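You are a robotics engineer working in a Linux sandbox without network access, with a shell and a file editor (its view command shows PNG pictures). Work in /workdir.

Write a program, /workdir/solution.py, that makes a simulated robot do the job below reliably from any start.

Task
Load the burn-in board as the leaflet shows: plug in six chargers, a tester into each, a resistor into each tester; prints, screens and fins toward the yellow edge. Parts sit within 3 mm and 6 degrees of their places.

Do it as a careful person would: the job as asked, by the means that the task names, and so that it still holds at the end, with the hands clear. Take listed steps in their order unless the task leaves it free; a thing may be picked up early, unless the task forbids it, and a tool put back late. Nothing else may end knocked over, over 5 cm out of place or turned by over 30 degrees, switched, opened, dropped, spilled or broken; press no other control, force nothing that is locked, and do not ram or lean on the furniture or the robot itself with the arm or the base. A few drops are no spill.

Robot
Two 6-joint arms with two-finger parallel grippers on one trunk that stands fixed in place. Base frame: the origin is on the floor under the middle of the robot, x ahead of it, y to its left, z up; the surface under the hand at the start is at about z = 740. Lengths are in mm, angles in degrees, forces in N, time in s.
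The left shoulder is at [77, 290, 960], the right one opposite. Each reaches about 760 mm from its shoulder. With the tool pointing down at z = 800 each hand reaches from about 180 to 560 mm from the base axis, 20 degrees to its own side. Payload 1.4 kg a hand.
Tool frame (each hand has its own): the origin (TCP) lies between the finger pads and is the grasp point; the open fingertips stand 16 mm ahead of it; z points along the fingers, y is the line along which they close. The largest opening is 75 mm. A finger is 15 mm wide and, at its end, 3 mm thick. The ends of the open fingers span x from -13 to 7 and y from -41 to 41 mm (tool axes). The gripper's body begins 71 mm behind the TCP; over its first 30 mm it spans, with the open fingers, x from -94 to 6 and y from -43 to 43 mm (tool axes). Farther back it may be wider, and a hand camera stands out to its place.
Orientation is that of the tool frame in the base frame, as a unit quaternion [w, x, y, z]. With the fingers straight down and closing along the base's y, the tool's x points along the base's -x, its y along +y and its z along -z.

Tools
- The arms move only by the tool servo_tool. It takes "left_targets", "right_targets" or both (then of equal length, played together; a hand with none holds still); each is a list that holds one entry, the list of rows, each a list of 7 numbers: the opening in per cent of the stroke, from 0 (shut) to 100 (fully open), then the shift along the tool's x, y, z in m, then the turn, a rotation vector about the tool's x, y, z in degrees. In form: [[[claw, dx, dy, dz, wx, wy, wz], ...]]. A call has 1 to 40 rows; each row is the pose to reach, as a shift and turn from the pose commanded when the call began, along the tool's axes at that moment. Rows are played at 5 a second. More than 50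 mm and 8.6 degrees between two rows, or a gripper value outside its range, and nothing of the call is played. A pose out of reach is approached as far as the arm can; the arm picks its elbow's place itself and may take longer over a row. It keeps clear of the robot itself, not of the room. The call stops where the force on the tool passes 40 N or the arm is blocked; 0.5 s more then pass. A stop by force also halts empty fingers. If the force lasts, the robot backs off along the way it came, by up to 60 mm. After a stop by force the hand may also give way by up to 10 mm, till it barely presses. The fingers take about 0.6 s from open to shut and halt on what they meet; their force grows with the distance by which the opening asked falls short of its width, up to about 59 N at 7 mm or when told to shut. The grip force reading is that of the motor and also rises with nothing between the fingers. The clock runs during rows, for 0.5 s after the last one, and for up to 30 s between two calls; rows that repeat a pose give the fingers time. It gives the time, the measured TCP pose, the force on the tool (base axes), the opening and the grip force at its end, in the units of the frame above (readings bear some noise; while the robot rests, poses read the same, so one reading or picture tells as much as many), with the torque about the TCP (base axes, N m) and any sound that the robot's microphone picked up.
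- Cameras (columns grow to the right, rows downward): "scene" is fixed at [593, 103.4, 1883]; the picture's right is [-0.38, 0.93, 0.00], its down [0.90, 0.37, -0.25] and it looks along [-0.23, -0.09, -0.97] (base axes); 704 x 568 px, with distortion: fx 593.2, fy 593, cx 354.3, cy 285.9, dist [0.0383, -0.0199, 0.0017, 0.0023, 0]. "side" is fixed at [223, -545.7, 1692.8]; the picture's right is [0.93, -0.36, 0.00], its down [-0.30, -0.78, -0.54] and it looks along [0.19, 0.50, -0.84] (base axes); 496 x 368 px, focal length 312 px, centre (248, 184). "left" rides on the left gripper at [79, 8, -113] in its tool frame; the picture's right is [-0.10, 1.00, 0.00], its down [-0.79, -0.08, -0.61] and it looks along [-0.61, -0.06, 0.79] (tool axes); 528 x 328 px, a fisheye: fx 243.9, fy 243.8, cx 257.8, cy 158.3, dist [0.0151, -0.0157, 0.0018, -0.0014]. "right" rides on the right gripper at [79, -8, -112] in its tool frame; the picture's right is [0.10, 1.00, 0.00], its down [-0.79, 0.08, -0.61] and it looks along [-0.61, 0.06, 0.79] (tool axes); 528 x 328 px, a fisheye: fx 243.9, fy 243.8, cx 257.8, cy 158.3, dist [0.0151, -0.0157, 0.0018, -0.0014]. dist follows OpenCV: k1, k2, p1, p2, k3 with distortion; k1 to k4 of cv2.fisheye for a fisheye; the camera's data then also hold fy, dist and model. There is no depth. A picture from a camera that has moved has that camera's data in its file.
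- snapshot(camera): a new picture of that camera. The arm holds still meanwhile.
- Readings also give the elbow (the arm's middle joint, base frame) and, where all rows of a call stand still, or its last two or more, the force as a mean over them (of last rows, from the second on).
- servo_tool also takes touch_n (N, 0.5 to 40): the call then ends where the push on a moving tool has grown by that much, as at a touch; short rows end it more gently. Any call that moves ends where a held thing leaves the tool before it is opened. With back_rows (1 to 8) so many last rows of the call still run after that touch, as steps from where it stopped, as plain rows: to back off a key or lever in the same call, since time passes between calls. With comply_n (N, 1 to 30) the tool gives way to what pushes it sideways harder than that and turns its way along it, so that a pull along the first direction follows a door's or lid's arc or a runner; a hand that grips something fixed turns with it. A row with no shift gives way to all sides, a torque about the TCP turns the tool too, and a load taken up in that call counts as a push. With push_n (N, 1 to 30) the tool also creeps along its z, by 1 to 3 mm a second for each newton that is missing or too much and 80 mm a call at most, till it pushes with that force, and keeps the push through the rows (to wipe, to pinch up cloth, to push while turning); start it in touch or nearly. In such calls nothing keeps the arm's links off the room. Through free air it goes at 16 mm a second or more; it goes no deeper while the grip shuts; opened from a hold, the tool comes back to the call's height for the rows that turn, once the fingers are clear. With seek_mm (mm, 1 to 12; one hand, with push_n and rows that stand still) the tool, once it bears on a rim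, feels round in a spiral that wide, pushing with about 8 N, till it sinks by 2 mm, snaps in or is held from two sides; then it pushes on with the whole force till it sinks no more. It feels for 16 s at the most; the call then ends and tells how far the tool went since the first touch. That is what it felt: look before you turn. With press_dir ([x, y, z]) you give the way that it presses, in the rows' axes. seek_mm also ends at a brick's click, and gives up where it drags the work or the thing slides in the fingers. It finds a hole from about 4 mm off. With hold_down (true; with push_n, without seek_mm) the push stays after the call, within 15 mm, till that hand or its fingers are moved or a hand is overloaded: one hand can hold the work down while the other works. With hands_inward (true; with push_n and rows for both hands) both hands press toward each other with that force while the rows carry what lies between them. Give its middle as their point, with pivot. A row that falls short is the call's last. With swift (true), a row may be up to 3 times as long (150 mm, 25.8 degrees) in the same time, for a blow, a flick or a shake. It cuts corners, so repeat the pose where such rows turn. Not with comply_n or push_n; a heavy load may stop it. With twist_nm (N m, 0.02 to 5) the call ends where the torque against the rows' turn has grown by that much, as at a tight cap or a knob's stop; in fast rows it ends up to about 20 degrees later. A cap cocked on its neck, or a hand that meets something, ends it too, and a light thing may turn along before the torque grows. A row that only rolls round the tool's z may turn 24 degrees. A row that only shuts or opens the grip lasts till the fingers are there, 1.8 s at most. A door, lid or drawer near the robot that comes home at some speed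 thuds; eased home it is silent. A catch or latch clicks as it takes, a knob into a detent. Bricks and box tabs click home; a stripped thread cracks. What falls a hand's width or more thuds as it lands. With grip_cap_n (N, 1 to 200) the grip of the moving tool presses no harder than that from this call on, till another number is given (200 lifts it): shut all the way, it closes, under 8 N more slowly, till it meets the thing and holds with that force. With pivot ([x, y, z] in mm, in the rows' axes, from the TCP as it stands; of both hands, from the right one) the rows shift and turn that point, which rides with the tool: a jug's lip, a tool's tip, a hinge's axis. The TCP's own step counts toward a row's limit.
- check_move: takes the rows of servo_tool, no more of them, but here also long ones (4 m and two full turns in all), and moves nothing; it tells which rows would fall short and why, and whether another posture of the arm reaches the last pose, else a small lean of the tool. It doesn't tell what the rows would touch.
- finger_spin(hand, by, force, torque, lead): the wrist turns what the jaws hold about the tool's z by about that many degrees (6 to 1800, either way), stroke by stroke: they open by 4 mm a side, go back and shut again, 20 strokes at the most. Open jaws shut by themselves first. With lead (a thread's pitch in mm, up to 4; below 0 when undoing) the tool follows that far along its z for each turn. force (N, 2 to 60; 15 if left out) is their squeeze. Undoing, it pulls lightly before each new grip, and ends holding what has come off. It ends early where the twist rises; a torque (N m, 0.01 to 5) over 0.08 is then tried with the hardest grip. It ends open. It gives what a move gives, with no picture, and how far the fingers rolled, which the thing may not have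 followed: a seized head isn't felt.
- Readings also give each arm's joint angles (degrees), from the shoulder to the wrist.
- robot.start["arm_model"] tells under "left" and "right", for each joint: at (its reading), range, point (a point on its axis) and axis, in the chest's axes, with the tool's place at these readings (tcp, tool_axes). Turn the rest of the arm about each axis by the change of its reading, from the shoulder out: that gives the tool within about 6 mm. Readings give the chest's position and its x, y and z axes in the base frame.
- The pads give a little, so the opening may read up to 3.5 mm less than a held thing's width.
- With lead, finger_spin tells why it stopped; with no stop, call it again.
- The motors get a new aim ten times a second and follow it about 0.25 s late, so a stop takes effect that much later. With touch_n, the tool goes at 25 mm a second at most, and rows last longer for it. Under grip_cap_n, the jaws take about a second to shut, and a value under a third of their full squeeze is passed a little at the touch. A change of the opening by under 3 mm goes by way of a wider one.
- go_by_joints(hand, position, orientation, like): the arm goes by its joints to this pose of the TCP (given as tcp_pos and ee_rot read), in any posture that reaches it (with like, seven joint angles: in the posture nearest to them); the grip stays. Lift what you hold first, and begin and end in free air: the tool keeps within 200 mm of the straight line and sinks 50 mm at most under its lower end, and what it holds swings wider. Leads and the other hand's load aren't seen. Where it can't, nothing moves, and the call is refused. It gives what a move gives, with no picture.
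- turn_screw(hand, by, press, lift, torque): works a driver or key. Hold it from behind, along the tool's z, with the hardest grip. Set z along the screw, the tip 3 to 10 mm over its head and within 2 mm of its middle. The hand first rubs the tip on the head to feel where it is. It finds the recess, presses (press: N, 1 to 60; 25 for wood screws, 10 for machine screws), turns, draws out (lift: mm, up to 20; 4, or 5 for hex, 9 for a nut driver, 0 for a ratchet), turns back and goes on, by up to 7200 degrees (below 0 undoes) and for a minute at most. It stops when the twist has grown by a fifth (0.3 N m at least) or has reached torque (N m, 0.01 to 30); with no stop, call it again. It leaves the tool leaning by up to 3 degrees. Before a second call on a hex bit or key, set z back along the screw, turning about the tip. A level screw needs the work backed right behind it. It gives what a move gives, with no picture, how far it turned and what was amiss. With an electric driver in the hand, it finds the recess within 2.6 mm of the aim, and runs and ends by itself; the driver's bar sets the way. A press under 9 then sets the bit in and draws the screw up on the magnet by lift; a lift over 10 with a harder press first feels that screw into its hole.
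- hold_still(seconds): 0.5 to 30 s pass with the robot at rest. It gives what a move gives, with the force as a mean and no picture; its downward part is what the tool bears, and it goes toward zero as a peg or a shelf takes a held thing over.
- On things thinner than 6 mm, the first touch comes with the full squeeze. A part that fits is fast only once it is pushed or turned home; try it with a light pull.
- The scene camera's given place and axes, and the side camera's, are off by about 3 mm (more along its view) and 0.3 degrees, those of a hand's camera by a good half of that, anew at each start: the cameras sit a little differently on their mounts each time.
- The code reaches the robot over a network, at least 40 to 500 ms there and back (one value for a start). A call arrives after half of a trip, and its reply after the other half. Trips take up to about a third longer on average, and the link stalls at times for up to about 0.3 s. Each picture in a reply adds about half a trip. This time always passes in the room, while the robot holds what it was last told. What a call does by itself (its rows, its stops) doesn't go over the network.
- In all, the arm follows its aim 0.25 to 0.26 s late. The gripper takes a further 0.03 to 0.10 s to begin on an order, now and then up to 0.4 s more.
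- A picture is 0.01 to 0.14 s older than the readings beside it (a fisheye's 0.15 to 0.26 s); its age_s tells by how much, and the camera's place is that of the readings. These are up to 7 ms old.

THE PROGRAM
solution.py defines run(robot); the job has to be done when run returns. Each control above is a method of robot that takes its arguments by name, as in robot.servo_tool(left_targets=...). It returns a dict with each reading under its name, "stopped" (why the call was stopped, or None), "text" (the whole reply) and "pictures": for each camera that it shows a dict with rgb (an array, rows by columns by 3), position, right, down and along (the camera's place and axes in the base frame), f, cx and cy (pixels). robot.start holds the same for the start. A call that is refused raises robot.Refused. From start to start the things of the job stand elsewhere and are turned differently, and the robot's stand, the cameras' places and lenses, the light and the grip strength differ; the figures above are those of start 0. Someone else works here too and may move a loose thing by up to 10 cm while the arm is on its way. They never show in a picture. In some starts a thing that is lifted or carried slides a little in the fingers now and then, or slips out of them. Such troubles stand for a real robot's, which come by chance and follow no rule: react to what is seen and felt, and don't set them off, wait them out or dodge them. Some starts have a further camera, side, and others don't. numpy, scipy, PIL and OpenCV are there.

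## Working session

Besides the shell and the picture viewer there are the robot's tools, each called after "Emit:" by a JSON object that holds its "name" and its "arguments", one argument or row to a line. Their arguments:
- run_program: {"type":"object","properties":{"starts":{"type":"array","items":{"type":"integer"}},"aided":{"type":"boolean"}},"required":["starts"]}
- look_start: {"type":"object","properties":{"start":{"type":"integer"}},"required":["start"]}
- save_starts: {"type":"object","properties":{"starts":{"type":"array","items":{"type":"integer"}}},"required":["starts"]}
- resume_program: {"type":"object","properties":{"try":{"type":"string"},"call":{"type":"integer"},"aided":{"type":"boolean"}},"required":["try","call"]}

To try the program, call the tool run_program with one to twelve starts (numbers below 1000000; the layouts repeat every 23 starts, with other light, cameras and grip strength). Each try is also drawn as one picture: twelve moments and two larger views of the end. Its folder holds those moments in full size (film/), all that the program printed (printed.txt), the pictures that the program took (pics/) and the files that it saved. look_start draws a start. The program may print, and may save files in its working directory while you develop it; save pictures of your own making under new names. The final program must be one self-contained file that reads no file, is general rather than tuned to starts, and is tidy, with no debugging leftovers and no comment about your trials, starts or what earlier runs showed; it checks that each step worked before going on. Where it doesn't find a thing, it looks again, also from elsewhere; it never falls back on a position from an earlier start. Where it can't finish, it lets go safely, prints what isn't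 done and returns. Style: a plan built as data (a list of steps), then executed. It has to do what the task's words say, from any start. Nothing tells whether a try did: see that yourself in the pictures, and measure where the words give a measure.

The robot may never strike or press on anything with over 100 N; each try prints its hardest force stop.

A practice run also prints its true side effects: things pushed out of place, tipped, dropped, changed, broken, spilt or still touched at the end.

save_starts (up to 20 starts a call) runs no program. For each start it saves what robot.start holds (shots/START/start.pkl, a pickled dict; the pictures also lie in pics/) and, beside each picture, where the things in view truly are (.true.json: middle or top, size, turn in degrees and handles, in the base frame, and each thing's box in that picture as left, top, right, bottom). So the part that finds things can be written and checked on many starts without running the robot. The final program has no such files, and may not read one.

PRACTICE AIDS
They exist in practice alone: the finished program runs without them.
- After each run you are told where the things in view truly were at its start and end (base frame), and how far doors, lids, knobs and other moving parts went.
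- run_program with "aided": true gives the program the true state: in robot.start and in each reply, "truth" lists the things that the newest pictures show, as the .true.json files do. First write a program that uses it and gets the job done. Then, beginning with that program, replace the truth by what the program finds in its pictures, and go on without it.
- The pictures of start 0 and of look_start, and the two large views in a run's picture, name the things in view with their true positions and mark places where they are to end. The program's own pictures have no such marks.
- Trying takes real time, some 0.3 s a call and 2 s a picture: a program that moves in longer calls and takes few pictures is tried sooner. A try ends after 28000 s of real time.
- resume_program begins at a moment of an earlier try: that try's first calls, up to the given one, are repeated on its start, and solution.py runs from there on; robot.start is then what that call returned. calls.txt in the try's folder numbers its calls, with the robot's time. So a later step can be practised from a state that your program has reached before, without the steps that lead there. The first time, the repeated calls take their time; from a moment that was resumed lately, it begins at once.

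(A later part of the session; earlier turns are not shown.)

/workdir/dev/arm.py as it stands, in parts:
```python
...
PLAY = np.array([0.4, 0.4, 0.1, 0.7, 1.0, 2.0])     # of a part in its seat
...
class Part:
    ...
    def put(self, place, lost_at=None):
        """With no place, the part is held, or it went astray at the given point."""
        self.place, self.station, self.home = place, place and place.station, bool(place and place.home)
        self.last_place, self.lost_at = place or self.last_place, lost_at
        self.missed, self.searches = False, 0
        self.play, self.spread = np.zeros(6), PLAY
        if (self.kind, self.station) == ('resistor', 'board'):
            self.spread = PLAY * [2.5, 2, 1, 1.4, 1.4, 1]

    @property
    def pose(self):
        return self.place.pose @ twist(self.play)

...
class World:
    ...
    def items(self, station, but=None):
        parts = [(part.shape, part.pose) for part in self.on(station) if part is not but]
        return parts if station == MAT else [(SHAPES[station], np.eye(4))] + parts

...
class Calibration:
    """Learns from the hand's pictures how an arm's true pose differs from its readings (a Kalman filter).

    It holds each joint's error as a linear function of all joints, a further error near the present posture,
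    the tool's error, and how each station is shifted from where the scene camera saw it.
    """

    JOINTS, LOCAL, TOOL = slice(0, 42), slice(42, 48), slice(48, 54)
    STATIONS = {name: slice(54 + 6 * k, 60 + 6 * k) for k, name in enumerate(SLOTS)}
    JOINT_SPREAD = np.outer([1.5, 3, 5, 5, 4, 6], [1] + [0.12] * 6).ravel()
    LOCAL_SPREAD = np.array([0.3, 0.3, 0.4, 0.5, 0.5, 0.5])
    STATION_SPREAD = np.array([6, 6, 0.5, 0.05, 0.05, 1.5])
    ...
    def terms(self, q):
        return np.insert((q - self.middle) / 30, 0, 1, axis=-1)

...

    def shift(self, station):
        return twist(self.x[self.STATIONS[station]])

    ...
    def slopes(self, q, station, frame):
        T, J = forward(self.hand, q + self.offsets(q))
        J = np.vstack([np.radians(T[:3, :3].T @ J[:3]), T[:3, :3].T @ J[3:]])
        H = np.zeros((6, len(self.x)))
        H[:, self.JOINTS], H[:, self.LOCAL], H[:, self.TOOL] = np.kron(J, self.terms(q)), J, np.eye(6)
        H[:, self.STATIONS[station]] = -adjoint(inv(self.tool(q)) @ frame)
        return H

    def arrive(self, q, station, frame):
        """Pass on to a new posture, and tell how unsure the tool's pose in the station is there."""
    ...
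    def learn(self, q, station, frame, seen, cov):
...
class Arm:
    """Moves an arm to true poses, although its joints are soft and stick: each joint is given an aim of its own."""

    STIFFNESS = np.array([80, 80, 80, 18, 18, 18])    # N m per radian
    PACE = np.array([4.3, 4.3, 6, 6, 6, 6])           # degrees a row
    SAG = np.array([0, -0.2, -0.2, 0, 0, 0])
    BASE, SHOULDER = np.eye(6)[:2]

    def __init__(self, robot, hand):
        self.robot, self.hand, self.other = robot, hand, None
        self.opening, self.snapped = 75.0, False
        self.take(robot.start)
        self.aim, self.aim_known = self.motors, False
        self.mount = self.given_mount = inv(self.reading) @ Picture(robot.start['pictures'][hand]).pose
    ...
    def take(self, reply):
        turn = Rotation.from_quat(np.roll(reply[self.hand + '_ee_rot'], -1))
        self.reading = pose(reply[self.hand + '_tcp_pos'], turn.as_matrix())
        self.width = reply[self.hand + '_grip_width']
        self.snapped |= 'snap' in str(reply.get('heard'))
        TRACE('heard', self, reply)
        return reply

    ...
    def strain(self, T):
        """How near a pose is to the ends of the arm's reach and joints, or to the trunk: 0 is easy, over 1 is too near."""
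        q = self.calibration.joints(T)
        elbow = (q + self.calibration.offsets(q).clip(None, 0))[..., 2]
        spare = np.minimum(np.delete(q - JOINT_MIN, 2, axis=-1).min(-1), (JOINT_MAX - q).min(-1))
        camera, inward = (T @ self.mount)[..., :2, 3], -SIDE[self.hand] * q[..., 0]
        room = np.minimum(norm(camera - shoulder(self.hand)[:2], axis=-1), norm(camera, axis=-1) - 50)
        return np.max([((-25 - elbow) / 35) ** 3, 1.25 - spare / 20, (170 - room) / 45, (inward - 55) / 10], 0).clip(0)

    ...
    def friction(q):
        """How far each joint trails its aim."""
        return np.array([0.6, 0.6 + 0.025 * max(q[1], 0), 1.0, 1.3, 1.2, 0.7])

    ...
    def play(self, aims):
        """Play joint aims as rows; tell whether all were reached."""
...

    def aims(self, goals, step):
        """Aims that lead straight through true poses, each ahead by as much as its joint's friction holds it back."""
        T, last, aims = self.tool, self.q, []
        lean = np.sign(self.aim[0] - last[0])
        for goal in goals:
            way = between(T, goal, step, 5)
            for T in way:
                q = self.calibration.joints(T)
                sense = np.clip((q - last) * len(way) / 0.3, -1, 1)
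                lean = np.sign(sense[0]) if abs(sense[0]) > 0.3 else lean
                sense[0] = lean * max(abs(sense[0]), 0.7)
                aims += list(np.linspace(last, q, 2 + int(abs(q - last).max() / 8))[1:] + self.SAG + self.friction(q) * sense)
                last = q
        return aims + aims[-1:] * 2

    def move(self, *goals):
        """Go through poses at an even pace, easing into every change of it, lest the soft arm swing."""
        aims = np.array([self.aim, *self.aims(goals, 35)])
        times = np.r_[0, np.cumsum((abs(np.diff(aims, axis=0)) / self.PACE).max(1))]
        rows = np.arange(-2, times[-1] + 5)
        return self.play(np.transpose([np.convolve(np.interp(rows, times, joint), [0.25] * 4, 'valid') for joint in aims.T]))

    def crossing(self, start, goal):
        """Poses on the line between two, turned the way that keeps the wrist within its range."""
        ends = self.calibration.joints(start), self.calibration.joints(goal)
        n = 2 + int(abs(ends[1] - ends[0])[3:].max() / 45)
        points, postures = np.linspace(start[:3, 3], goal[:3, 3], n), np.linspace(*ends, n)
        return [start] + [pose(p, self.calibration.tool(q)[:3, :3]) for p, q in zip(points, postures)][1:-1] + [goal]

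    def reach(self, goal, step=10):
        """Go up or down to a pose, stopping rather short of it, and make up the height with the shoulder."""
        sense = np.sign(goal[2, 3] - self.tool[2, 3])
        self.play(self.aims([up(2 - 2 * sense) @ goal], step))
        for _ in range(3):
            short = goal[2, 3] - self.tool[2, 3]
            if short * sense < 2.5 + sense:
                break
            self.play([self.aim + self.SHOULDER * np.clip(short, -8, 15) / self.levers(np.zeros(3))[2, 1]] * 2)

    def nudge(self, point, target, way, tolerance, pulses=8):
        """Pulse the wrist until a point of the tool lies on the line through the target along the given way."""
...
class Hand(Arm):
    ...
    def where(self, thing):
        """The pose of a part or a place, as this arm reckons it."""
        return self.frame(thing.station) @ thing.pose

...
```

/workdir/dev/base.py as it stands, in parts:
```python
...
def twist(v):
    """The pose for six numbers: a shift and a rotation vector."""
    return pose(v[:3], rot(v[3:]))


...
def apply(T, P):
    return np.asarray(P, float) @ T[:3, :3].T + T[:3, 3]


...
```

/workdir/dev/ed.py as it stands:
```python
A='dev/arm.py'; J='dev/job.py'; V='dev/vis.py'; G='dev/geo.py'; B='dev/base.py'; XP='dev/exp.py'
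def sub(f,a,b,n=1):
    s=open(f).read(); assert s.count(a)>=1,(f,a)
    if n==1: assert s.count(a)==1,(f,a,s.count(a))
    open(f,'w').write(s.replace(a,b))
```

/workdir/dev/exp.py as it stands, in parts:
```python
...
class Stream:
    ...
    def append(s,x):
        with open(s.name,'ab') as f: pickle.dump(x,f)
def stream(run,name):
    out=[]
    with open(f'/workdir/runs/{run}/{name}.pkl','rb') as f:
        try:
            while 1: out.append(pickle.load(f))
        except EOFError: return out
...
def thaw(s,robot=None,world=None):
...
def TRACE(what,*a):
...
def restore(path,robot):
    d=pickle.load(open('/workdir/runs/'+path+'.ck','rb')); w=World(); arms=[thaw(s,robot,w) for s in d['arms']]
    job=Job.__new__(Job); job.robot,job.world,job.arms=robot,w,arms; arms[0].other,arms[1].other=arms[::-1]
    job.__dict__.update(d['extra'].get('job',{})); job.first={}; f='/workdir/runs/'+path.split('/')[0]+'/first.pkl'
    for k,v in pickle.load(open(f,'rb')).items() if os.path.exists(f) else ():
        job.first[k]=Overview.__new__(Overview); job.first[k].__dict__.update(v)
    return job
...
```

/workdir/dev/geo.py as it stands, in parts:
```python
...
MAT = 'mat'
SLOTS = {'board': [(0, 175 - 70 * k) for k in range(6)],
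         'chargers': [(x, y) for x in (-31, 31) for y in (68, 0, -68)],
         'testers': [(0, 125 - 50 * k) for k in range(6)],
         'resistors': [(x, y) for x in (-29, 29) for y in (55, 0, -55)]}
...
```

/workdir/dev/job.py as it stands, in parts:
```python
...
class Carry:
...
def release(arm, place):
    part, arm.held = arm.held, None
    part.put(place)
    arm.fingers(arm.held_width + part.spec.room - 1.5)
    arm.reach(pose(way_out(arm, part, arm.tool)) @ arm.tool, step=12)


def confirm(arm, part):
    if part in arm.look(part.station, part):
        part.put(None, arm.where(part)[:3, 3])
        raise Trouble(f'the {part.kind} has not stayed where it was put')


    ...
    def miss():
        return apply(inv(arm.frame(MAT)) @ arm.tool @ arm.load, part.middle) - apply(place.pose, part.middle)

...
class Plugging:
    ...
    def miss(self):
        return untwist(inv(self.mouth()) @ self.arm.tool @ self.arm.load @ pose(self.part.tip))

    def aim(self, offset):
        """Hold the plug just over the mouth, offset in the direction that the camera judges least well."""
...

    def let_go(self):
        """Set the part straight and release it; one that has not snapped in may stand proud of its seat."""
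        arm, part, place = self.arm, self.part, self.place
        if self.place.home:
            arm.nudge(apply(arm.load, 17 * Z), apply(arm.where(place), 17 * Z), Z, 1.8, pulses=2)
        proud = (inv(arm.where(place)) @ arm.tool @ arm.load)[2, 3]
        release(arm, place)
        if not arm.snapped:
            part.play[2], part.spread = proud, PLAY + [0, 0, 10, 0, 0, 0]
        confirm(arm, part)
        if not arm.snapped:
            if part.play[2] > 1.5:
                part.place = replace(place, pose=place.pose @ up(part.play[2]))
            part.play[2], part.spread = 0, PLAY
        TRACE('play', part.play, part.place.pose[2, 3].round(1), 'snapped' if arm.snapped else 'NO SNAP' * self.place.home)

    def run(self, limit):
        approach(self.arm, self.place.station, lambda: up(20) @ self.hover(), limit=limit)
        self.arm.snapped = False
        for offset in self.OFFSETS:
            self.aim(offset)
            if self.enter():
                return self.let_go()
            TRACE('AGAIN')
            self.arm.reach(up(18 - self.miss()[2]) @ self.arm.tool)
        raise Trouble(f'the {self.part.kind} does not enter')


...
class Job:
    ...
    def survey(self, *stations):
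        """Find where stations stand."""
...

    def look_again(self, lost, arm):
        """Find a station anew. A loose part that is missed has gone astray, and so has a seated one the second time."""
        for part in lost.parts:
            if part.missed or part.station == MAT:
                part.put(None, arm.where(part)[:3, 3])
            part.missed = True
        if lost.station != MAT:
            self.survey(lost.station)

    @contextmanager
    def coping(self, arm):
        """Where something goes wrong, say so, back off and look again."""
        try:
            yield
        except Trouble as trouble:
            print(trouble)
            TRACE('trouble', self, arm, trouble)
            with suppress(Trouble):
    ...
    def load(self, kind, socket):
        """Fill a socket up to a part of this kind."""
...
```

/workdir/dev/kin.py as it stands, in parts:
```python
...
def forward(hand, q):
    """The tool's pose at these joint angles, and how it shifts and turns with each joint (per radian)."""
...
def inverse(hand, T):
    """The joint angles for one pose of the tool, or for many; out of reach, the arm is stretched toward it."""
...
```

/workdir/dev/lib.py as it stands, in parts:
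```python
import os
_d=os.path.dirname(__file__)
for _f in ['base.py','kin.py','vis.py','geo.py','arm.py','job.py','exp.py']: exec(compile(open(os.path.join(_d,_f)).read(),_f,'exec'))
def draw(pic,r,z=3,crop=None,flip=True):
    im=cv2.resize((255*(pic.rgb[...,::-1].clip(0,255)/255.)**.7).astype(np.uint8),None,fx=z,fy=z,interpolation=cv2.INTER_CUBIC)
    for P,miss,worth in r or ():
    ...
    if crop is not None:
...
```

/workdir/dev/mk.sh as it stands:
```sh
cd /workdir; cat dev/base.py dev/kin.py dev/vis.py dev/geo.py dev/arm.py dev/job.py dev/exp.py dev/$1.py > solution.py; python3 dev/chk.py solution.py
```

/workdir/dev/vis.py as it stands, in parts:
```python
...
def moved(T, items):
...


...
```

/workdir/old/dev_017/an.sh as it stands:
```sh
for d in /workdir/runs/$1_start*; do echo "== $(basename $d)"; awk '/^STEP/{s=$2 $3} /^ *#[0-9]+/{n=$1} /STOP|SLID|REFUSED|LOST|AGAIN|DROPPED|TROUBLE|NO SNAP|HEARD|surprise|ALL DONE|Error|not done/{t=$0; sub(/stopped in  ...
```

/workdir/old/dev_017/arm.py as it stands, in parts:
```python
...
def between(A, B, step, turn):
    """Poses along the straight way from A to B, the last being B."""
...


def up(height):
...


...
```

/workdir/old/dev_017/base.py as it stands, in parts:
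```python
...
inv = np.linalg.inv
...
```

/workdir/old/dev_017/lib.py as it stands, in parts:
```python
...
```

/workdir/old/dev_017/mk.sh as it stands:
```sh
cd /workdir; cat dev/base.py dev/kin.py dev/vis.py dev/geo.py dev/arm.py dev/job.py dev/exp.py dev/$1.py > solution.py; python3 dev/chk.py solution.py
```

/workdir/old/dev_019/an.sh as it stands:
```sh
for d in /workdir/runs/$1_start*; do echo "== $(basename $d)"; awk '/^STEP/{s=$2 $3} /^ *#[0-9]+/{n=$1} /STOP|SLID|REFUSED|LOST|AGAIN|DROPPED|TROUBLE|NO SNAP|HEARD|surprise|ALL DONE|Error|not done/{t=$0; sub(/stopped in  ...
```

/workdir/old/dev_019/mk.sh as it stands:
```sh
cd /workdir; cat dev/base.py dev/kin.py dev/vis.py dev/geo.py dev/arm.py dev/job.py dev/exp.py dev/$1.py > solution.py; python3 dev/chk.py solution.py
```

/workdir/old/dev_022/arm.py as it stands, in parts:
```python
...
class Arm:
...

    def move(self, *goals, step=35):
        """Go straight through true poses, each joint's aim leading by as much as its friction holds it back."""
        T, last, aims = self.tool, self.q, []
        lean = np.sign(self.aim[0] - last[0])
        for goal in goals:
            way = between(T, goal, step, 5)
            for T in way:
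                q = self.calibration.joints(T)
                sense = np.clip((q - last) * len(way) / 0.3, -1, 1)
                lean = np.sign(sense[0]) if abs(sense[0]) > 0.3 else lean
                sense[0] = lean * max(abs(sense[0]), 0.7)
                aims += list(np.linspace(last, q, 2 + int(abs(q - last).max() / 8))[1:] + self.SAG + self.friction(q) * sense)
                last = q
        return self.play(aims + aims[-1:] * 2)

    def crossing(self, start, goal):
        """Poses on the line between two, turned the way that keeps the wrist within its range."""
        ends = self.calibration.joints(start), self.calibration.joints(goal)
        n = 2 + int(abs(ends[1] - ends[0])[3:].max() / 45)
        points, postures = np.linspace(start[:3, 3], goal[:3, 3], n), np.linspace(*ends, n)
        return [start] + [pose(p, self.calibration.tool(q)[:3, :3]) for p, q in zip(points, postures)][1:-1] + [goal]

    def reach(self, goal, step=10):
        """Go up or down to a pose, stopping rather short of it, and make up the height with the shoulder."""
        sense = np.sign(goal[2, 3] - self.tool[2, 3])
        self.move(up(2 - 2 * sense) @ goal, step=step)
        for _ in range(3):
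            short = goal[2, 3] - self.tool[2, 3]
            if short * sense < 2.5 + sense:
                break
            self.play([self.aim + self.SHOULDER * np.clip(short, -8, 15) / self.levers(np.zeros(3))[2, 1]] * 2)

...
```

```bash
cd /workdir && mkdir -p old/dev_030 && cp dev/{base,kin,vis,geo,arm,job,exp}.py old/dev_030/ && PYTHONPATH=$PYTHONPATH:dev python3 - <<'E'
from ed import *
s=open(A).read()
i=s.index('    It holds each joint'); j=s.index('    def shift(self, station)')
s=s[:i]+'''    It holds each joint's error, a further error near the present posture, the tool's error, a shift of the whole arm,
    and how each station is shifted from where the scene camera saw it.
    """

    JOINTS, LOCAL, TOOL, ARM = slice(0, 6), slice(6, 12), slice(12, 18), slice(18, 21)
    STATIONS = {name: slice(21 + 6 * k, 27 + 6 * k) for k, name in enumerate(SLOTS)}
    LOCAL_SPREAD = np.array([0.3, 0.3, 0.4, 0.5, 0.5, 0.5])
    STATION_SPREAD = np.array([6, 6, 0.5, 0.05, 0.05, 1.5])
    SPREAD = np.r_[[1, 1.5, 2, 4, 3, 5], LOCAL_SPREAD, [2, 2, 2, 0.5, 0.5, 0.5], [15, 10, 5], np.tile(STATION_SPREAD, len(SLOTS))]
    NOISE = np.diag([0.01] * 3 + [0.005] * 3)

    def __init__(self, hand):
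        self.hand, self.last = hand, np.zeros(6)
        self.x, self.cov = np.zeros(len(self.SPREAD)), np.diag(self.SPREAD ** 2)

    def memory(self, q):
        return np.exp(-norm(q - self.last, axis=-1, keepdims=True) / 40)

    def offsets(self, q):
        return self.x[self.JOINTS] + self.memory(q) * self.x[self.LOCAL]

    def tool(self, q):
        return pose(self.x[self.ARM]) @ forward(self.hand, q + self.offsets(q))[0] @ twist(self.x[self.TOOL])

    def joints(self, T):
        q = true = inverse(self.hand, pose(-self.x[self.ARM]) @ T @ inv(twist(self.x[self.TOOL])))
        for _ in range(3):
            q = true - self.offsets(q)
        return q

'''+s[j:]
i=s.index('    def aims(self'); j=s.index('    def crossing')
s=s[:i]+'''    def move(self, *goals, step=35):
        """Go straight through true poses, each joint's aim leading by as much as its friction holds it back.

        Where the joints' errors change quickly, as they do near full stretch, go slowly, or the arm strays.
        """
        T, last, aims = self.tool, self.q, []
        lean, errors = np.sign(self.aim[0] - last[0]), [inverse(self.hand, T) - last]
        for goal in goals:
            way = between(T, goal, step, 5)
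            for T in way:
                q = self.calibration.joints(T)
                errors.append(inverse(self.hand, T) - q)
                sense = np.clip((q - last) * len(way) / 0.3, -1, 1)
                lean = np.sign(sense[0]) if abs(sense[0]) > 0.3 else lean
                sense[0] = lean * max(abs(sense[0]), 0.7)
                rows = 1 + int(max(abs(q - last).max() / 8, abs(errors[-1] - errors[-2]).max() / 0.8))
                aims += list(np.linspace(last, q, rows + 1)[1:] + self.SAG + self.friction(q) * sense)
                last = q
        return self.play(aims + aims[-1:] * 2)

'''+s[j:]
open(A,'w').write(s)
sub(A,"self.play(self.aims([up(2 - 2 * sense) @ goal], step))","self.move(up(2 - 2 * sense) @ goal, step=step)")
sub(A,"    PACE = np.array([4.3, 4.3, 6, 6, 6, 6])           # degrees a row\n","")
sub(A,"H[:, self.JOINTS], H[:, self.LOCAL], H[:, self.TOOL] = np.kron(J, self.terms(q)), J, np.eye(6)","H[:, self.JOINTS], H[:, self.LOCAL], H[:, self.TOOL], H[:3, self.ARM] = J, J, np.eye(6), T[:3, :3].T")
sub(A,"elbow = (q + self.calibration.offsets(q).clip(None, 0))[..., 2]","elbow = np.minimum(q, inverse(self.hand, T))[..., 2]")
E
diff old/dev_022/arm.py dev/arm.py | grep -n "reach\|step" ; cat > tmp/q.py <<'E'
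from lib import *
D=pickle.load(open('tmp/kx.pkl','rb'))
for (run,hand),v in D.items():
    q=np.array([x[1] for x in v]); t=np.array([inverse(hand,x[3]@x[4]) for x in v])
    if min(q[:,2].min(),t[:,2].min())<-52: print(run,hand,q[:,2].min().round(),t[:,2].min().round())
E
PYTHONPATH=$PYTHONPATH:dev python3 tmp/q.py | paste - - -
```

```text
47:<         """How near a pose is to the ends of the arm's reach and joints: 0 is easy, over 1 is too near."""
49:>         """How near a pose is to the ends of the arm's reach and joints, or to the trunk: 0 is easy, over 1 is too near."""
017_start17 left -49.0 -64.0	017_start19 left -47.0 -76.0	017_start22 left -57.0 -67.0
022_start200 right -46.0 -62.0	022_start201 left -48.0 -56.0	022_start202 right -70.0 -76.0
022_start203 left -52.0 -70.0	022_start204 left -54.0 -48.0	022_start206 left -64.0 -70.0
022_start207 left -39.0 -57.0	023_start208 left -47.0 -53.0	023_start209 right -51.0 -76.0
023_start211 left -61.0 -55.0		
```

```bash
cd /workdir && cat > dev/x3.py <<'E'
def main(robot):
    l=[l for l in stream('023_start208','looks') if l['n']==142][0]; job=restore('023_start208/d40',robot)
    a=job.arms[1]=thaw(l['state'],robot,job.world); a.other=job.arms[0]; a.take(robot.start); a.aim=np.array([33.9,65.1,-56.5,44.6,-23,23.6]); a.aim_known=True
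    c=a.calibration=Calibration('right')
    for n,q,st,fr,seen in pickle.load(open('/workdir/tmp/kx.pkl','rb'))['023_start208','right']:
        if n<139: frame=fr@c.shift(st); c.arrive(q,st,frame); c.learn(q,st,frame,seen,np.diag([.2,.1,.3,.08,.08,.08])**2)
    print(c.x[:27])
    T=[a.calibration.tool(np.array(q)) for q in ([37.7,46.2,-23.8,34.7,-26.2,27.1],[14.8,21.7,17.1,11.9,-12,8.5])]
    S=a.tool
    def tell(name,goal):
        print(name,a.reply['time'],'lag',(a.tool-goal)[:3,3].round(),'expected',apply(a.tool@a.load,[0,0,16.3]).round(),end=' ')
        for k in range(3):
            robot.snapshot(camera='right'); t=robot.truth; t=t['things'] if isinstance(t,dict) else t
            print([x['centre'] for x in t if 'charger' in x['name'] and x['centre'][2]>800],end='')
        print()
    for h in (0,-20):
        a.move(*[up(h)@t for t in T]); tell('there',up(h)@T[1])
        a.move(T[1],T[0]); tell('mid',T[0]); a.move(S); tell('back',S)
E
sh dev/mk.sh x3
```

```text
(no output)
```

Emit:
{"name": "resume_program", "arguments": {
  "try": "023_start208",
  "call": 138,
  "aided": true
}}

```text
start 208: the program ran to its end; ended at 283 s after 24 calls; force stops 0; side effects: burn charger0 is still touched; burn charger0 does not stay where it was left; picture: runs/033_start208/film.png
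truly, at the start (base frame, mm): new charger middle [365.0, 359.0, 780.0], turned -51.0 degrees; usb tester middle [483.0, 20.0, 771.0], turned -98.0 degrees; load resistor middle [467.0, -324.0, 771.0], turned -119.0 degrees; new charger middle [408.0, 306.0, 780.0], turned -51.0 degrees; usb tester middle [476.0, -29.0, 771.0], turned -98.0 degrees; load resistor middle [440.0, -372.0, 771.0], turned -119.0 degrees; new charger middle [450.0, 253.0, 780.0], turned -51.0 degrees; usb tester middle [469.0, -79.0, 771.0], turned -98.0 degrees; load resistor middle [413.0, -420.0, 771.0], turned -119.0 degrees; new charger middle [413.0, 398.0, 780.0], turned -51.0 degrees; usb tester middle [462.0, -128.0, 771.0], turned -98.0 degrees; load resistor middle [518.0, -353.0, 771.0], turned -119.0 degrees; new charger middle [456.0, 345.0, 780.0], turned -51.0 degrees; usb tester middle [455.0, -178.0, 771.0], turned -98.0 degrees; load resistor middle [491.0, -401.0, 771.0], turned -119.0 degrees; new charger middle [498.0, 292.0, 780.0], turned -51.0 degrees
truly, at the end (base frame, mm): new charger middle [585.0, 0.0, 842.0], turned -90.0 degrees; usb tester middle [483.0, 20.0, 771.0], turned -98.0 degrees; load resistor middle [467.0, -324.0, 771.0], turned -119.0 degrees; new charger middle [408.0, 306.0, 780.0], turned -51.0 degrees; usb tester middle [476.0, -29.0, 771.0], turned -98.0 degrees; load resistor middle [440.0, -372.0, 771.0], turned -119.0 degrees; new charger middle [450.0, 253.0, 780.0], turned -51.0 degrees; usb tester middle [469.0, -79.0, 771.0], turned -98.0 degrees; load resistor middle [413.0, -420.0, 771.0], turned -119.0 degrees; new charger middle [414.0, 399.0, 780.0], turned -53.0 degrees; usb tester middle [462.0, -128.0, 771.0],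 turned -98.0 degrees; load resistor middle [518.0, -353.0, 771.0], turned -119.0 degrees; new charger middle [457.0, 344.0, 780.0], turned -53.0 degrees; usb tester middle [455.0, -178.0, 771.0], turned -98.0 degrees; load resistor middle [491.0, -401.0, 771.0], turned -119.0 degrees; new charger middle [499.0, 291.0, 780.0], turned -51.0 degrees
```

```bash
cd /workdir && cut -c1-200 runs/033_start208/printed.txt | grep -v '^ *$'
```

```text
[  0.31   1.16  -2.81  -4.48   0.29   1.56  -0.25  -0.19   0.18   0.15  -0.07  -0.44   0.38  -0.23  -1.08  -0.18  -0.34   0.03 -28.65  -0.35  -0.24   1.45   1.46   0.03   0.01   0.     0.24]
there 252.3 lag [-2. -3. -8.] expected [ 514. -201.  877.] [[510.0, -208.0, 878.0]][[510.0, -207.0, 878.0]][[510.0, -208.0, 878.0]]
mid 256.8 lag [-2. -0. -3.] expected [522.  13. 880.] [[522.0, 6.0, 876.0]][[522.0, 6.0, 876.0]][[522.0, 6.0, 876.0]]
back 262.9 lag [-1. -1. -1.] expected [592.  12. 846.] [[583.0, -2.0, 837.0]][[583.0, -2.0, 837.0]][[582.0, -2.0, 837.0]]
there 271.1 lag [-3. -3. -6.] expected [ 513. -201.  859.] [[509.0, -209.0, 860.0]][[509.0, -209.0, 860.0]][[509.0, -209.0, 860.0]]
mid 275.6 lag [-2. -1. -4.] expected [522.  12. 879.] [[522.0, 5.0, 875.0]][[522.0, 5.0, 875.0]][[522.0, 5.0, 875.0]]
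back 281.6 lag [-2. -1.  1.] expected [592.  12. 848.] [[585.0, 0.0, 842.0]][[585.0, 0.0, 842.0]][[585.0, 0.0, 842.0]]
ALL DONE
```

```bash
cd /workdir && cat dev/ev.sh dev/an.sh; sh dev/ev.sh 023_start211 685 800 | cut -c1-150 | head -70
```

```text
# usage: ev.sh run from to : detailed log between call numbers
awk -v a=$2 -v b=$3 '/^ *#[0-9]+/{n=substr($1,2)+0} n>=a && n<=b' /workdir/runs/$1/printed.txt | grep -vE "^ +(#[0-9]+ look)|^CHECK|^spot|^a |^the |^found" | sed 's/stopped in row//; s/; the commanded.*//; s/  */ /g; s/\[ /[/g; s/\. / /g; s/\.\]/]/g; s/ F \[[^]]*\]//; s/mat None/mat/g; s/TRUE off//' | cut -c1-${4:-130}
for d in /workdir/runs/$1_start*; do echo "== $(basename $d)"; awk '/^STEP/{s=$2 $3} /^ *#[0-9]+/{n=$1} /STOP|REFUSED|AGAIN|TROUBLE|NO SNAP|HEARD|surprise|ALL DONE|Error|not done|SEARCHED|can be brought|does not take/{t=$0; sub(/^#[0-9]+ /,"",t); sub(/stopped in row/,"",t); sub(/; the commanded.*/,"",t); sub(/ *$/,"",t); gsub(/  +/," ",t); printf "%s%s %s | ", (s!=ls?"\n  " s " ":""), n, substr(t,1,70); ls=s}' $d/printed.txt | cut -c1-${2:-420}; echo; done
play [-0.08 0.13 0.04 0.17 -0.06 -0.03] 37.4 snapped
STEP charger 1
route 0.11 left z [0.63 0 -0.78] y [0 1 0] chargers 4 -> board 1 
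#689 above [1.7 -4.6 0.9 0.3 0.2 -1 ] w 59.3 
#694 down [0.3 -3.2 0.1 -0 0.2 0.1] w 59.3 
#697 shut [0.2 -0 -1.3 1.1 0.4 1.1] w 45.4 
slid? 0.08 0.89 [12.35 0.03 13.49 -1.06 -6.59 -0.82]
slid? 0.89 0.14 [0.78 -0.52 -2.19 -0.38 0.43 1.71]
 load 0.89 [-0 0.1 0.1 -0.5 -0.5 -0.4]
#701 TROUBLE the charger has slid too far in the fingers left [508 23 914]
 load 0.94 [-0.1 -0.1 0.2 0 0.1 0.1]
 load 0.94 [-0.1 -0 0.2 0 0.1 0 ]
 load 0.96 [-0.1 -0.1 0.3 0 0.2 0 ]
#710 hover [1 -1.8 5.8 0.4 0 -0 ] w 45.4 
 load 0.89 [-0.1 -0 0.3 0 0.1 0 ]
#719 hover [-0.1 -1.3 5.3 0.3 0.2 0.1] w 45.4 
 load 0.94 [-0.1 -0.1 0.3 0 0.1 0 ]
#723 hover [-0.4 -0.8 5 0.3 0.3 0.2] w 45.4 
 load 0.91 [-0.1 -0.1 0.3 0 0.1 0 ]
#726 hover [-0.4 -0.8 4.9 0.3 0.3 0.2] w 45.4 
 load 0.89 [-0.1 -0.1 0.3 0 0.1 0 ]
#730 hover [-0.4 -1.2 5 0.2 0.2 0.2] w 45.4 
 load 0.96 [-0 -0.1 0.2 0.1 0 0.1]
#732 landed [-1.7 -1.7 -10.3 -0.5 1.3 0.3] w 45.4 
#733 press 8 [-1.9 -1.7 -17.2 -0.8 1.5 0.2] w 45.4 
 load 0.96 [-0.1 -0 0.2 0 -0 -0 ]
#735 seated [-1.8 -1.8 2.3 -0.6 1.4 0.4] w 45.4 
play [-0.21 -1.01 0 -0.21 -0.2 0.06] 24.9 
route 0.09 left z [0.63 0 -0.78] y [0 1 0] chargers 1 -> board 1 
#743 above [-1.2 -3.8 0.2 0.3 0.2 -0.6] w 59.3 
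#748 down [0.6 -2.2 0.4 -0.5 -0.2 -0.3] w 59.3 
#751 shut [0.6 -0.4 -0.3 0.1 0.1 -0.3] w 45.4 
slid? 0.07 0.86 [8.31 -0.02 6.72 -0.96 -6.27 0.52]
slid? 0.86 0.06 [1.26 -0.23 -2.02 -0.2 -3.16 1.75]
 load 0.86 [1 0.1 -2 -0.6 -1.4 -0.3]
 load 0.92 [0 -0 -0.2 0 -0.2 0.1]
#757 TROUBLE the charger has slid too far in the fingers left [586 28 864]
 load 0.92 [0 0 0 -0 0.1 -0.1]
 load 0.92 [0.1 -0 -0 -0 0.1 -0.1]
 load 0.90 [0.1 -0 -0.1 0.1 0.1 -0.1]
#773 hover [-0.1 -0.9 6.3 0.1 0.1 -0.3] w 45.4 
 load 0.91 [0.1 -0 -0.1 0.1 0.1 -0.1]
#776 hover [-0.3 -0.7 6.3 0.1 0.1 -0.2] w 45.4 
 load 0.90 [0.1 -0 -0.1 0.1 0.1 -0.1]
#779 hover [-0.3 -0.2 6.1 0.2 0.2 -0.1] w 45.4 
 load 0.96 [0.1 -0 -0.1 0.2 0.1 -0 ]
#781 landed [-1.9 -1.9 -11.7 -0.8 1.3 -0.1] w 45.4 
#782 press 8 [-1.9 -2.2 -18.4 -0.8 1.1 -0.2] w 45.4 
 load 0.96 [0.1 -0 -0.1 0.2 -0.1 -0.1]
#784 seated [-1.9 -1.9 1.4 -0.7 1.1 -0.1] w 45.4 
play [-0.46 -0.85 0 -0.26 -0.23 -0.23] 24.9 
route 0.10 left z [0.63 0 -0.78] y [0 1 0] chargers 1 -> board 1 
#792 above [2.4 -4.2 -2 0.4 0.2 -0.2] w 58.7 
#796 down [-0.1 -4.1 -1.2 -0.3 0.4 -0.6] w 58.7 
#799 shut [-0.2 0 -2.2 0.6 0.4 -0 ] w 45.2 
TROUBLE CAP
 
```

```bash
cd /workdir && sh dev/ev.sh 023_start213 505 600 | cut -c1-150 | grep -v '^ load' | head -30; cat > tmp/q.py <<'E'
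from lib import *
import sys
last={}
for n,name,kw,r in stream(sys.argv[1],'log'):
    if 'truth' not in r or name!='snapshot': continue
    t=r['truth']; t=t['things'] if isinstance(t,dict) else t
    for x in t:
        if 'charger' not in x['name'] and (x['tilt']>8):
            k=tuple(np.round(np.array(x['centre'])/10))
            if k not in last: last[k]=1; print(n,x['name'],x['centre'],x['tilt'])
E
PYTHONPATH=$PYTHONPATH:dev python3 tmp/q.py 023_start212
```

```text
#506 hover [1.1 -0 7.2 -0.2 -1 -0.1] w 45.2 
#509 hover [1.2 -0.3 7.4 -0.3 -0.9 -0 ] w 45.2 
#511 landed [-1.8 0.4 -10.6 0.5 0.1 0.1] w 45.2 
#512 press 8 [-2.2 0.8 -12.6 0.6 0.1 0.3] w 45.2 
#514 seated [-1.6 0.5 5.9 0.5 0.2 0.1] w 45.2 
play [-0.3 0.42 0 -0.1 -0.42 -0.75] 31.0 
route 0.42 left z [0.81 0 -0.59] y [0 1 0] chargers 0 -> board 3 
#521 above [0 1.5 2.5 -1.4 1.9 -0.8] w 59.3 
#524 down [-2.4 -0.8 -0.1 -0.3 -0.1 -0.3] w 59.3 
#524 TROUBLE a charger is not where it was left [522 394 806]
route 0.42 left z [0.81 0 -0.59] y [0 1 0] chargers 0 -> board 3 
#531 above [-1.9 -0.5 -0.5 -1.3 2.2 -1.1] w 59.3 
surprise chargers [0.96 -1.28 -8.38 -1.97 1.23 -0.29]
#535 down [-10.6 -8.1 1.9 2.8 -3.9 3 ] w 59.3 
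#535 TROUBLE a charger is not where it was left [521 395 809]
#544 SEARCHED charger [540 404] 1954/0.98 U tilt 0 yaw -151 at [530.6 400.2 782.6]  [1 4 2] tilt 0/0
regrasp 1.5 [0 0]
route 0.00 left z [0.26 0 -0.97] y [0 1 0] mat -> chargers 0 
 #546 loose 1.00/128 U tilt 0 yaw -151 at [530.7 398.4 783.1]  [1 2 2] tilt 0/0
 #548 loose 1.00/152 U tilt 0 yaw -151 at [531.4 398.8 782.7]  [1 3 2] tilt 0/0
#548 above [0.8 -1.6 -4 0.1 0.7 -0 ] w 58.9 
 #551 loose 0.90/150 U tilt 0 yaw -151 at [530.8 399.3 783.3]  [1 3 3] tilt 0/0
#551 down [0.9 -1.2 0 0.1 0.3 0 ] w 58.9 
 #554 loose 0.84/128 U tilt 1 yaw -151 at [530.9 399.1 783.6]  [1 4 2] tilt 0/1
#554 shut [0.3 0.1 -0.8 -0 0.4 0.1] w 45.2 
#558 TROUBLE the camera does not find the chargers left [500 345 908]
#573 hover [0.4 -0.3 4.7 -0.1 0.4 0.1] w 45.2 
#575 landed [-1.1 -0 -16.5 0.3 1.7 0.1] w 45.2 
#576 press 8 [-1 0.3 -18.4 0.4 1.7 0.1] w 45.2 
#578 seated [-1 -0.2 0.8 0.3 1.7 -0 ] w 45.2 
435 usb tester [519.0, 84.0, 747.0] 90
```

```bash
cd /workdir && awk -v a=516 -v b=572 '/^ *#[0-9]+/{n=substr($1,2)+0} n>=a && n<=b' runs/023_start213/printed.txt | grep -a "look\|found" | cut -c1-130; cat dev/v.py; sh dev/ev.sh 023_start212 395 440 | grep -v '^ load' | head -20; PYTHONPATH=$PYTHONPATH:dev python3 dev/v.py 023_start213 521 524 535 558
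```

```text
  #517 look l chargers w 0 share 0.75/449 [-0.6  0.1  0.8  0.2  0.1  0. ] [0.8 0.5 0.  0.9 0.8]
  #519 look l chargers w 0 share 0.81/570 [-3.1 -2.1 -3.6 -1.1  1.1 -0.1] [0.9 0.7 0.7 0.9 0.8]
  #521 look l chargers w 0 share 0.77/486 [ 0.3 -0.5 -1.4 -0.8  0.8  0.1] [0.8 0.7 0.  0.8 0.8]
  #524 look l chargers w 0 share 0.66/429 [ 0.4  0.6  0.2  0.7 -0.6 -0.2] [0.7 0.3 0.  0.9 0.8]
  #524 look l chargers w 1 share 0.58/444 [ 0.5  0.7 -8.6 -1.8  1.3 -0.2] [0.5 0.5 0.  0.8 0.7]
  #524 look l chargers w 3 share 0.59/445 [ 0.5  1.  -8.8 -1.7  1.4 -0.2] [0.4 0.6 0.  0.7 0.7]
  #524 look l chargers w 6 share 0.22/408 [ 10.2  65.1 -30.6   7.4  -0.    1.9] [0.2 0.5 0.  0.  0.2]
found chargers [596. 356.  30.] 0.2213581
  #529 look l chargers w 0 share 0.78/575 [-5.6 -4.8  0.1 -1.3  1.  -0.2] [0.8 0.6 0.6 0.9 0.8]
  #529 look l chargers w 1 share 0.78/575 [-5.6 -4.9  0.1 -1.3  1.  -0.2] [0.8 0.6 0.6 0.9 0.8]
  #531 look l chargers w 0 share 0.76/491 [ 0.3  0.6 -2.3 -0.9  0.7 -0. ] [0.8 0.7 0.  0.8 0.8]
  #535 look l chargers w 0 share 0.58/426 [ 1.1 -2.6 -8.4 -2.4  1.  -0.3] [0.4 0.5 0.  0.8 0.6]
  #535 look l chargers w 1 share 0.58/426 [ 1.  -2.4 -8.4 -2.3  1.  -0.3] [0.4 0.5 0.  0.8 0.6]
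  #535 look l chargers w 3 share 0.59/441 [ 1.  -1.3 -8.4 -2.   1.2 -0.3] [0.4 0.5 0.  0.8 0.7]
  #535 look l chargers w 6 share 0.39/429 [ 1.2  9.9 -9.2 -3.1  1.  -0.4] [0.4 0.4 0.  0.5 0.2]
found chargers [600. 352.  44.] 0.39476898
  #542 look l board w 0 share 0.95/495 [-0.6 -0.4 -0.   0.4 -0.   0.1] [1.  0.  0.7]
  #542 look l chargers w 0 share 0.37/390 [-4.5  0.6  1.2  0.4  0.6 -3.4] [0.1 0.1 0.9 0.2]
  #542 look l chargers w 1 share 0.38/392 [-4.6 -0.6  0.7  0.1  0.8 -4.1] [0.1 0.1 0.9 0.2]
  #544 look l chargers w 0 share 0.26/493 [-3.3 -1.7  0.3 -0.4  0.  -1.3] [0.1 0.1 0.8 0.1]
  #544 look l chargers w 1 share 0.85/488 [ 11.2 -14.1  -0.6  -2.1   0.2 -14.1] [0.7 0.8 0.9 0.9]
  #546 look l chargers w 0 share 0.40/465 [-3.3 -4.3  0.4 -1.7  0.5 -3. ] [0.2 0.3 1.  0.2]
  #546 look l chargers w 1 share 0.95/457 [  7.5 -19.5  -0.6  -3.8   0.1 -13.9] [0.9 1.  1.  0.9]
  #548 look l chargers w 0 share 0.35/458 [-1.8 -5.1 -3.  -2.   2.2 -5.6] [0.1 0.3 1.  0.2]
  #548 look l chargers w 1 share 0.92/441 [  8.6 -16.1  -1.4  -3.7   0.3 -14. ] [0.8 1.  1.  0.9]
  #551 look l chargers w 0 share 0.20/322 [-3.5 -0.9  5.3 -0.2 -2.7 -1.6] [0.1 0.1 0.9 0.2]
  #551 look l chargers w 1 share 0.20/365 [10.9 17.1 -7.1  0.2  0.8 -6. ] [0.  0.  0.2 0.4]
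  #554 look l chargers w 0 share 0.20/339 [-3.7  0.8  4.5  0.2 -1.8 -0.8] [0.1 0.1 0.7 0.2]
  #554 look l chargers w 1 share 0.17/346 [ 14.   24.7 -11.2   4.7   4.   -1.8] [0.1 0.  0.3 0.3]
  #558 look l chargers w 0 share 0.98/383 [  4.9 -26.1  -1.8  -4.6   0.9 -13.1] [1. 0. 1. 1.]
  #558 look l chargers w 1 share 0.98/383 [  4.9 -26.3  -1.9  -4.7   0.9 -13.1] [1. 0. 1. 1.]
  #558 look l chargers w 3 share 0.98/383 [  5.1 -26.5  -1.9  -4.7   0.8 -13.2] [1. 0. 1. 1.]
  #558 look l chargers w 6 share 0.98/383 [  5.1 -26.9  -2.1  -4.9   0.8 -13.2] [1. 0. 1. 1.]
found chargers [596. 356.  30.] 0.20286794
  #565 look l chargers w 0 share 0.95/381 [-4.1 -2.2  2.1  0.2  0.1 -0.2] [1.  0.  1.  0.9]
  #567 look l chargers w 0 share 0.95/344 [-0.4 -0.2  0.5  0.   0.2 -0.2] [1.  0.  1.  0.9]
from lib import *
import sys
run=sys.argv[1]; ns=[int(a) for a in sys.argv[2:]]
L={l['n']:l for l in stream(run,'looks')}; ims=[]
for n in ns:
    l=L[n]; a=thaw(l['state']); pic=picture(l); R=[]
    try:
        if l['station']==MAT: a.track_loose(pic,a.world.parts[l['part']])
        else: a.locate(pic,l['station'])
        R.append(DEV['edges'])
        if a.held:
            a.track_load(pic); fit_item(pic,a.scene(MAT,a.tool),1,inv(a.mount),a.load,CREEP/10,(1.5,)); R.append(DEV['edges'])
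    except Trouble as t: print(n,t)
    im=draw(pic,R,2,[90,20,430,300]); cv2.putText(im,str(n),(3,14),0,.5,(255,255,255)); ims.append(im)
sheet(ims,min(len(ims),2))
slid? 0.11 0.7 [2.01 -0.23 0.45 -0.69 -3.84 -0.3 ]
slid? 0.7 0.29 [0.92 -0.04 1.46 -0.24 3.73 -0.18]
slid? 0.71 0.77 [-0.74 0.24 1.53 0.08 1.56 0.2 ]
slid? 0.77 0.77 [-0.87 0.21 1.78 -0.05 1.79 0.11]
#403 hover [-0.2 0.6 5.1 0.2 -0.1 0.2] w 45.1 
#405 landed [-0.1 0.2 -6.5 -0.2 0.8 0.1] w 45.1 
#406 press 16 [0.2 -0.1 -13.5 -0.2 0.8 0.2] w 45.1 
#407 press 25 [-0.1 0.4 -18.8 -0.2 0.5 0.1] w 45.1 snap
#409 seated [-0.9 0.1 0.2 -0.2 1 0.1] w 45.1 
play [-0.02 0.02 0.01 -0.25 0.2 -0.18] 37.4 snapped
STEP charger 3
route 0.52 left z [0.78 0 -0.63] y [0 1 0] chargers 2 -> board 3 
#418 above [0.8 -0.6 2.4 -0.3 0.1 -0 ] w 59.4 
#421 down [-2.5 2 0.8 0.1 -0.2 0.6] w 59.4 
#424 shut [0.2 -0.1 3.5 -0.4 -1 -0 ] w 45.6 
STOP the held thing left the tool (test)
#429 TROUBLE the charger has slipped out left [461 -36 919]
558 the camera does not find the chargers
```

View /workdir/tmp/a.png

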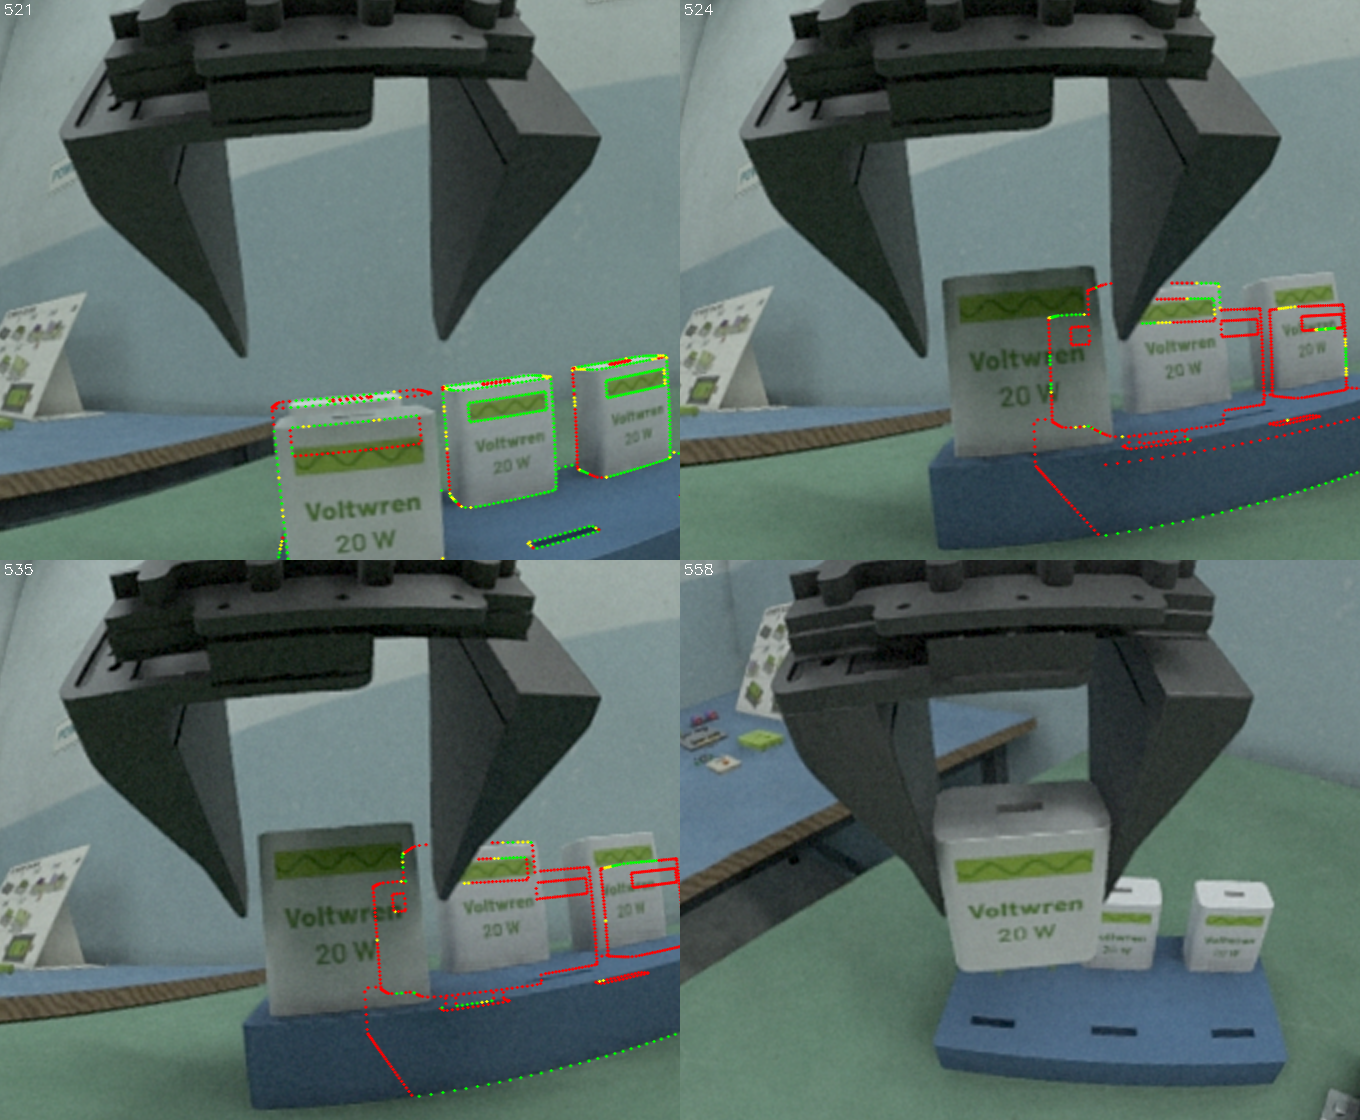

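```bash
cd /workdir && cat runs/01[79]_*/printed.txt runs/02[23]_*/printed.txt | grep -a -B1 '^play' | grep -av '^--' | paste - - | grep -av snapped | sed 's/  */ /g; s/\[ /[/g' | awk '{for(i=1;i<=NF;i++) if($i=="seated") printf "%s>%s%s  ", $(i+3), ($NF=="SNAP"?$(NF-2):$NF), ($NF=="SNAP"?"!":"")}' | fold -w 200; grep -n "wanted" dev/arm.py
```

```text
322:            wanted = np.clip(inv(levers) @ miss, -2, 2)
323:            wanted *= abs(wanted) * norm(levers, axis=0) > 0.6 * tolerance
324:            case = [0, 1], (wanted > 0).astype(int)
325:            pulse = np.sign(wanted) * self.breakaway[case] + 1.1 * wanted + 0.5 * np.tanh(wanted / 0.6)
326:            self.play([slack + np.r_[0, 0, 0, turn, 0] for turn in (pulse, wanted, wanted)])
328:            short = (wanted - got) * np.sign(wanted) / (abs(wanted) + abs(got) + 0.1)
399:    def fit_station(self, pic, station, tool, wanted):
414:        rigid = fit_edges(pic, items, wanted, place, spread, (6, 3))
416:        return fit_edges(pic, items, wanted, place, spread, (2.5, 1.5), np.r_[rigid.x, plays])
423:        wanted = np.arange(1 + len(parts)) + (2 if self.held else 1)
428:                tool = tool @ inv(fit_colours(pic, items, wanted, inv(self.mount), np.repeat(spread, 3)))
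429:            fit = self.fit_station(pic, station, tool, wanted)
```

```bash
cd /workdir && cat runs/01[79]_*/printed.txt runs/02[23]_*/printed.txt | grep -a -E '^play|seated' | grep -a -B1 '^play' | grep -av '^--' | paste - - | grep -av snapped | sed 's/  */ /g; s/\[ /[/g' | awk '{for(i=1;i<=NF;i++) if($i=="seated") printf "%s>%s%s  ", $(i+3), ($NF=="SNAP"?$(NF-2):$NF), ($NF=="SNAP"?"!":"")}' | fold -w 200
```

```text
12.4>50.0  12.>50.2  -0.1>14.2  -0.1>14.2  12.3>50.0  12.1>49.8  0.1>14.2  0.>14.2  0.7>14.2  6.9>44.6  6.5>44.1  12.4>50.2  0.>14.2  12.5>50.1  -0.1>14.2  0.>14.2  11.9>49.5  9.>46.3  -0.1>14.2  -0.1
>14.2  12.2>49.7  11.9>49.7  0.1>14.2  0.>14.2  12.7>50.3  12.3>50.1  0.1>14.2  -0.>14.2  12.5>50.0  12.1>49.7  0.>14.2  -0.1>14.2  12.6>50.5  12.6>50.4  12.1>49.8  0.>14.2  -0.2>14.2  10.1>47.6  12.2
>49.8  12.2>49.8  -0.>14.2  12.4>50.1  12.2>49.9  0.1>14.2  12.2>49.9  11.9>49.8  11.7>49.2  0.1>14.2  0.1>14.2  14.6>52.4  10.9>47.8  12.>49.6  12.4>50.9  0.5>13.7  -0.>14.2  -0.1>14.2  -0.1>14.2  13
.2>50.5  9.3>46.7  12.5>50.2  14.1>51.6  -0.2>13.7  0.2>14.2  -0.1>24.9  12.4>50.3  9.2>47.2  12.3>49.8  12.5>50.2  12.6>50.0  6.3>44.0  12.5>50.0  11.7>49.9  13.>50.3  10.6>47.0  9.9>47.2  12.3>49.9 
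 11.4>48.2  0.>14.2  14.3>51.7  12.5>50.0  12.5>49.8  10.>47.6  14.>51.3  13.9>51.1  12.9>50.2  11.8>24.9  12.4>50.2  12.>49.8  13.5>51.7  10.>47.3  15.1>52.6  12.8>50.1  14.4>51.6  13.1>50.5  12.3>50
.7  0.5>24.9  12.1>49.7  12.3>50.0  2.3>24.9  1.4>24.9  12.7>49.9  12.6>50.1  11.8>24.9  11.6>49.4  12.5>50.0  6.4>24.9  15.9>52.1  12.2>49.8  5.9>31.0  0.8>24.9  
```

```bash
cd /workdir && PYTHONPATH=$PYTHONPATH:dev python3 - <<'E'
from ed import *
s=open(J).read()
i=s.index('    def let_go'); j=s.index('    def run(self, limit)')
s=s[:i]+'''    def let_go(self):
        """Set the part straight and release it. In a tray it sinks to its seat; left loosely in the board, it stands proud."""
        arm, place = self.arm, self.place
        if place.home:
            arm.nudge(apply(arm.load, 17 * Z), apply(arm.where(place), 17 * Z), Z, 1.8, pulses=2)
        elif place.station == 'board':
            place = replace(place, pose=place.pose @ up(self.miss()[2] + self.part.spec.plug))
        release(arm, place)
        confirm(arm, self.part)
        TRACE('play', self.part.play, place.pose[2, 3].round(1), 'snapped' if arm.snapped else 'NO SNAP' * place.home)

'''+s[j:]
i=s.index('    def look_again'); j=s.index('    @contextmanager')
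s=s[:i]+'''    def look_again(self, lost, arm):
        """A loose part that is missed has gone astray, and so has a seated one the second time; else its tray has moved."""
        astray = [part for part in lost.parts if part.missed or part.station == MAT]
        for part in lost.parts:
            part.missed = True
        for part in astray:
            part.put(None, arm.where(part)[:3, 3])
        if not astray:
            self.survey(lost.station)

'''+s[j:]
open(J,'w').write(s)
sub(A,'''            self.spread = PLAY * [2.5, 2, 1, 1.4, 1.4, 1]
''','''            self.spread = PLAY * [2.5, 2, 1, 1.4, 1.4, 1]
        elif self.station == 'board' and not self.home:
            self.spread = PLAY * [1, 1, 10, 1, 1, 1]
''')
E
sh dev/mk.sh full
```

```text
(no output)
```

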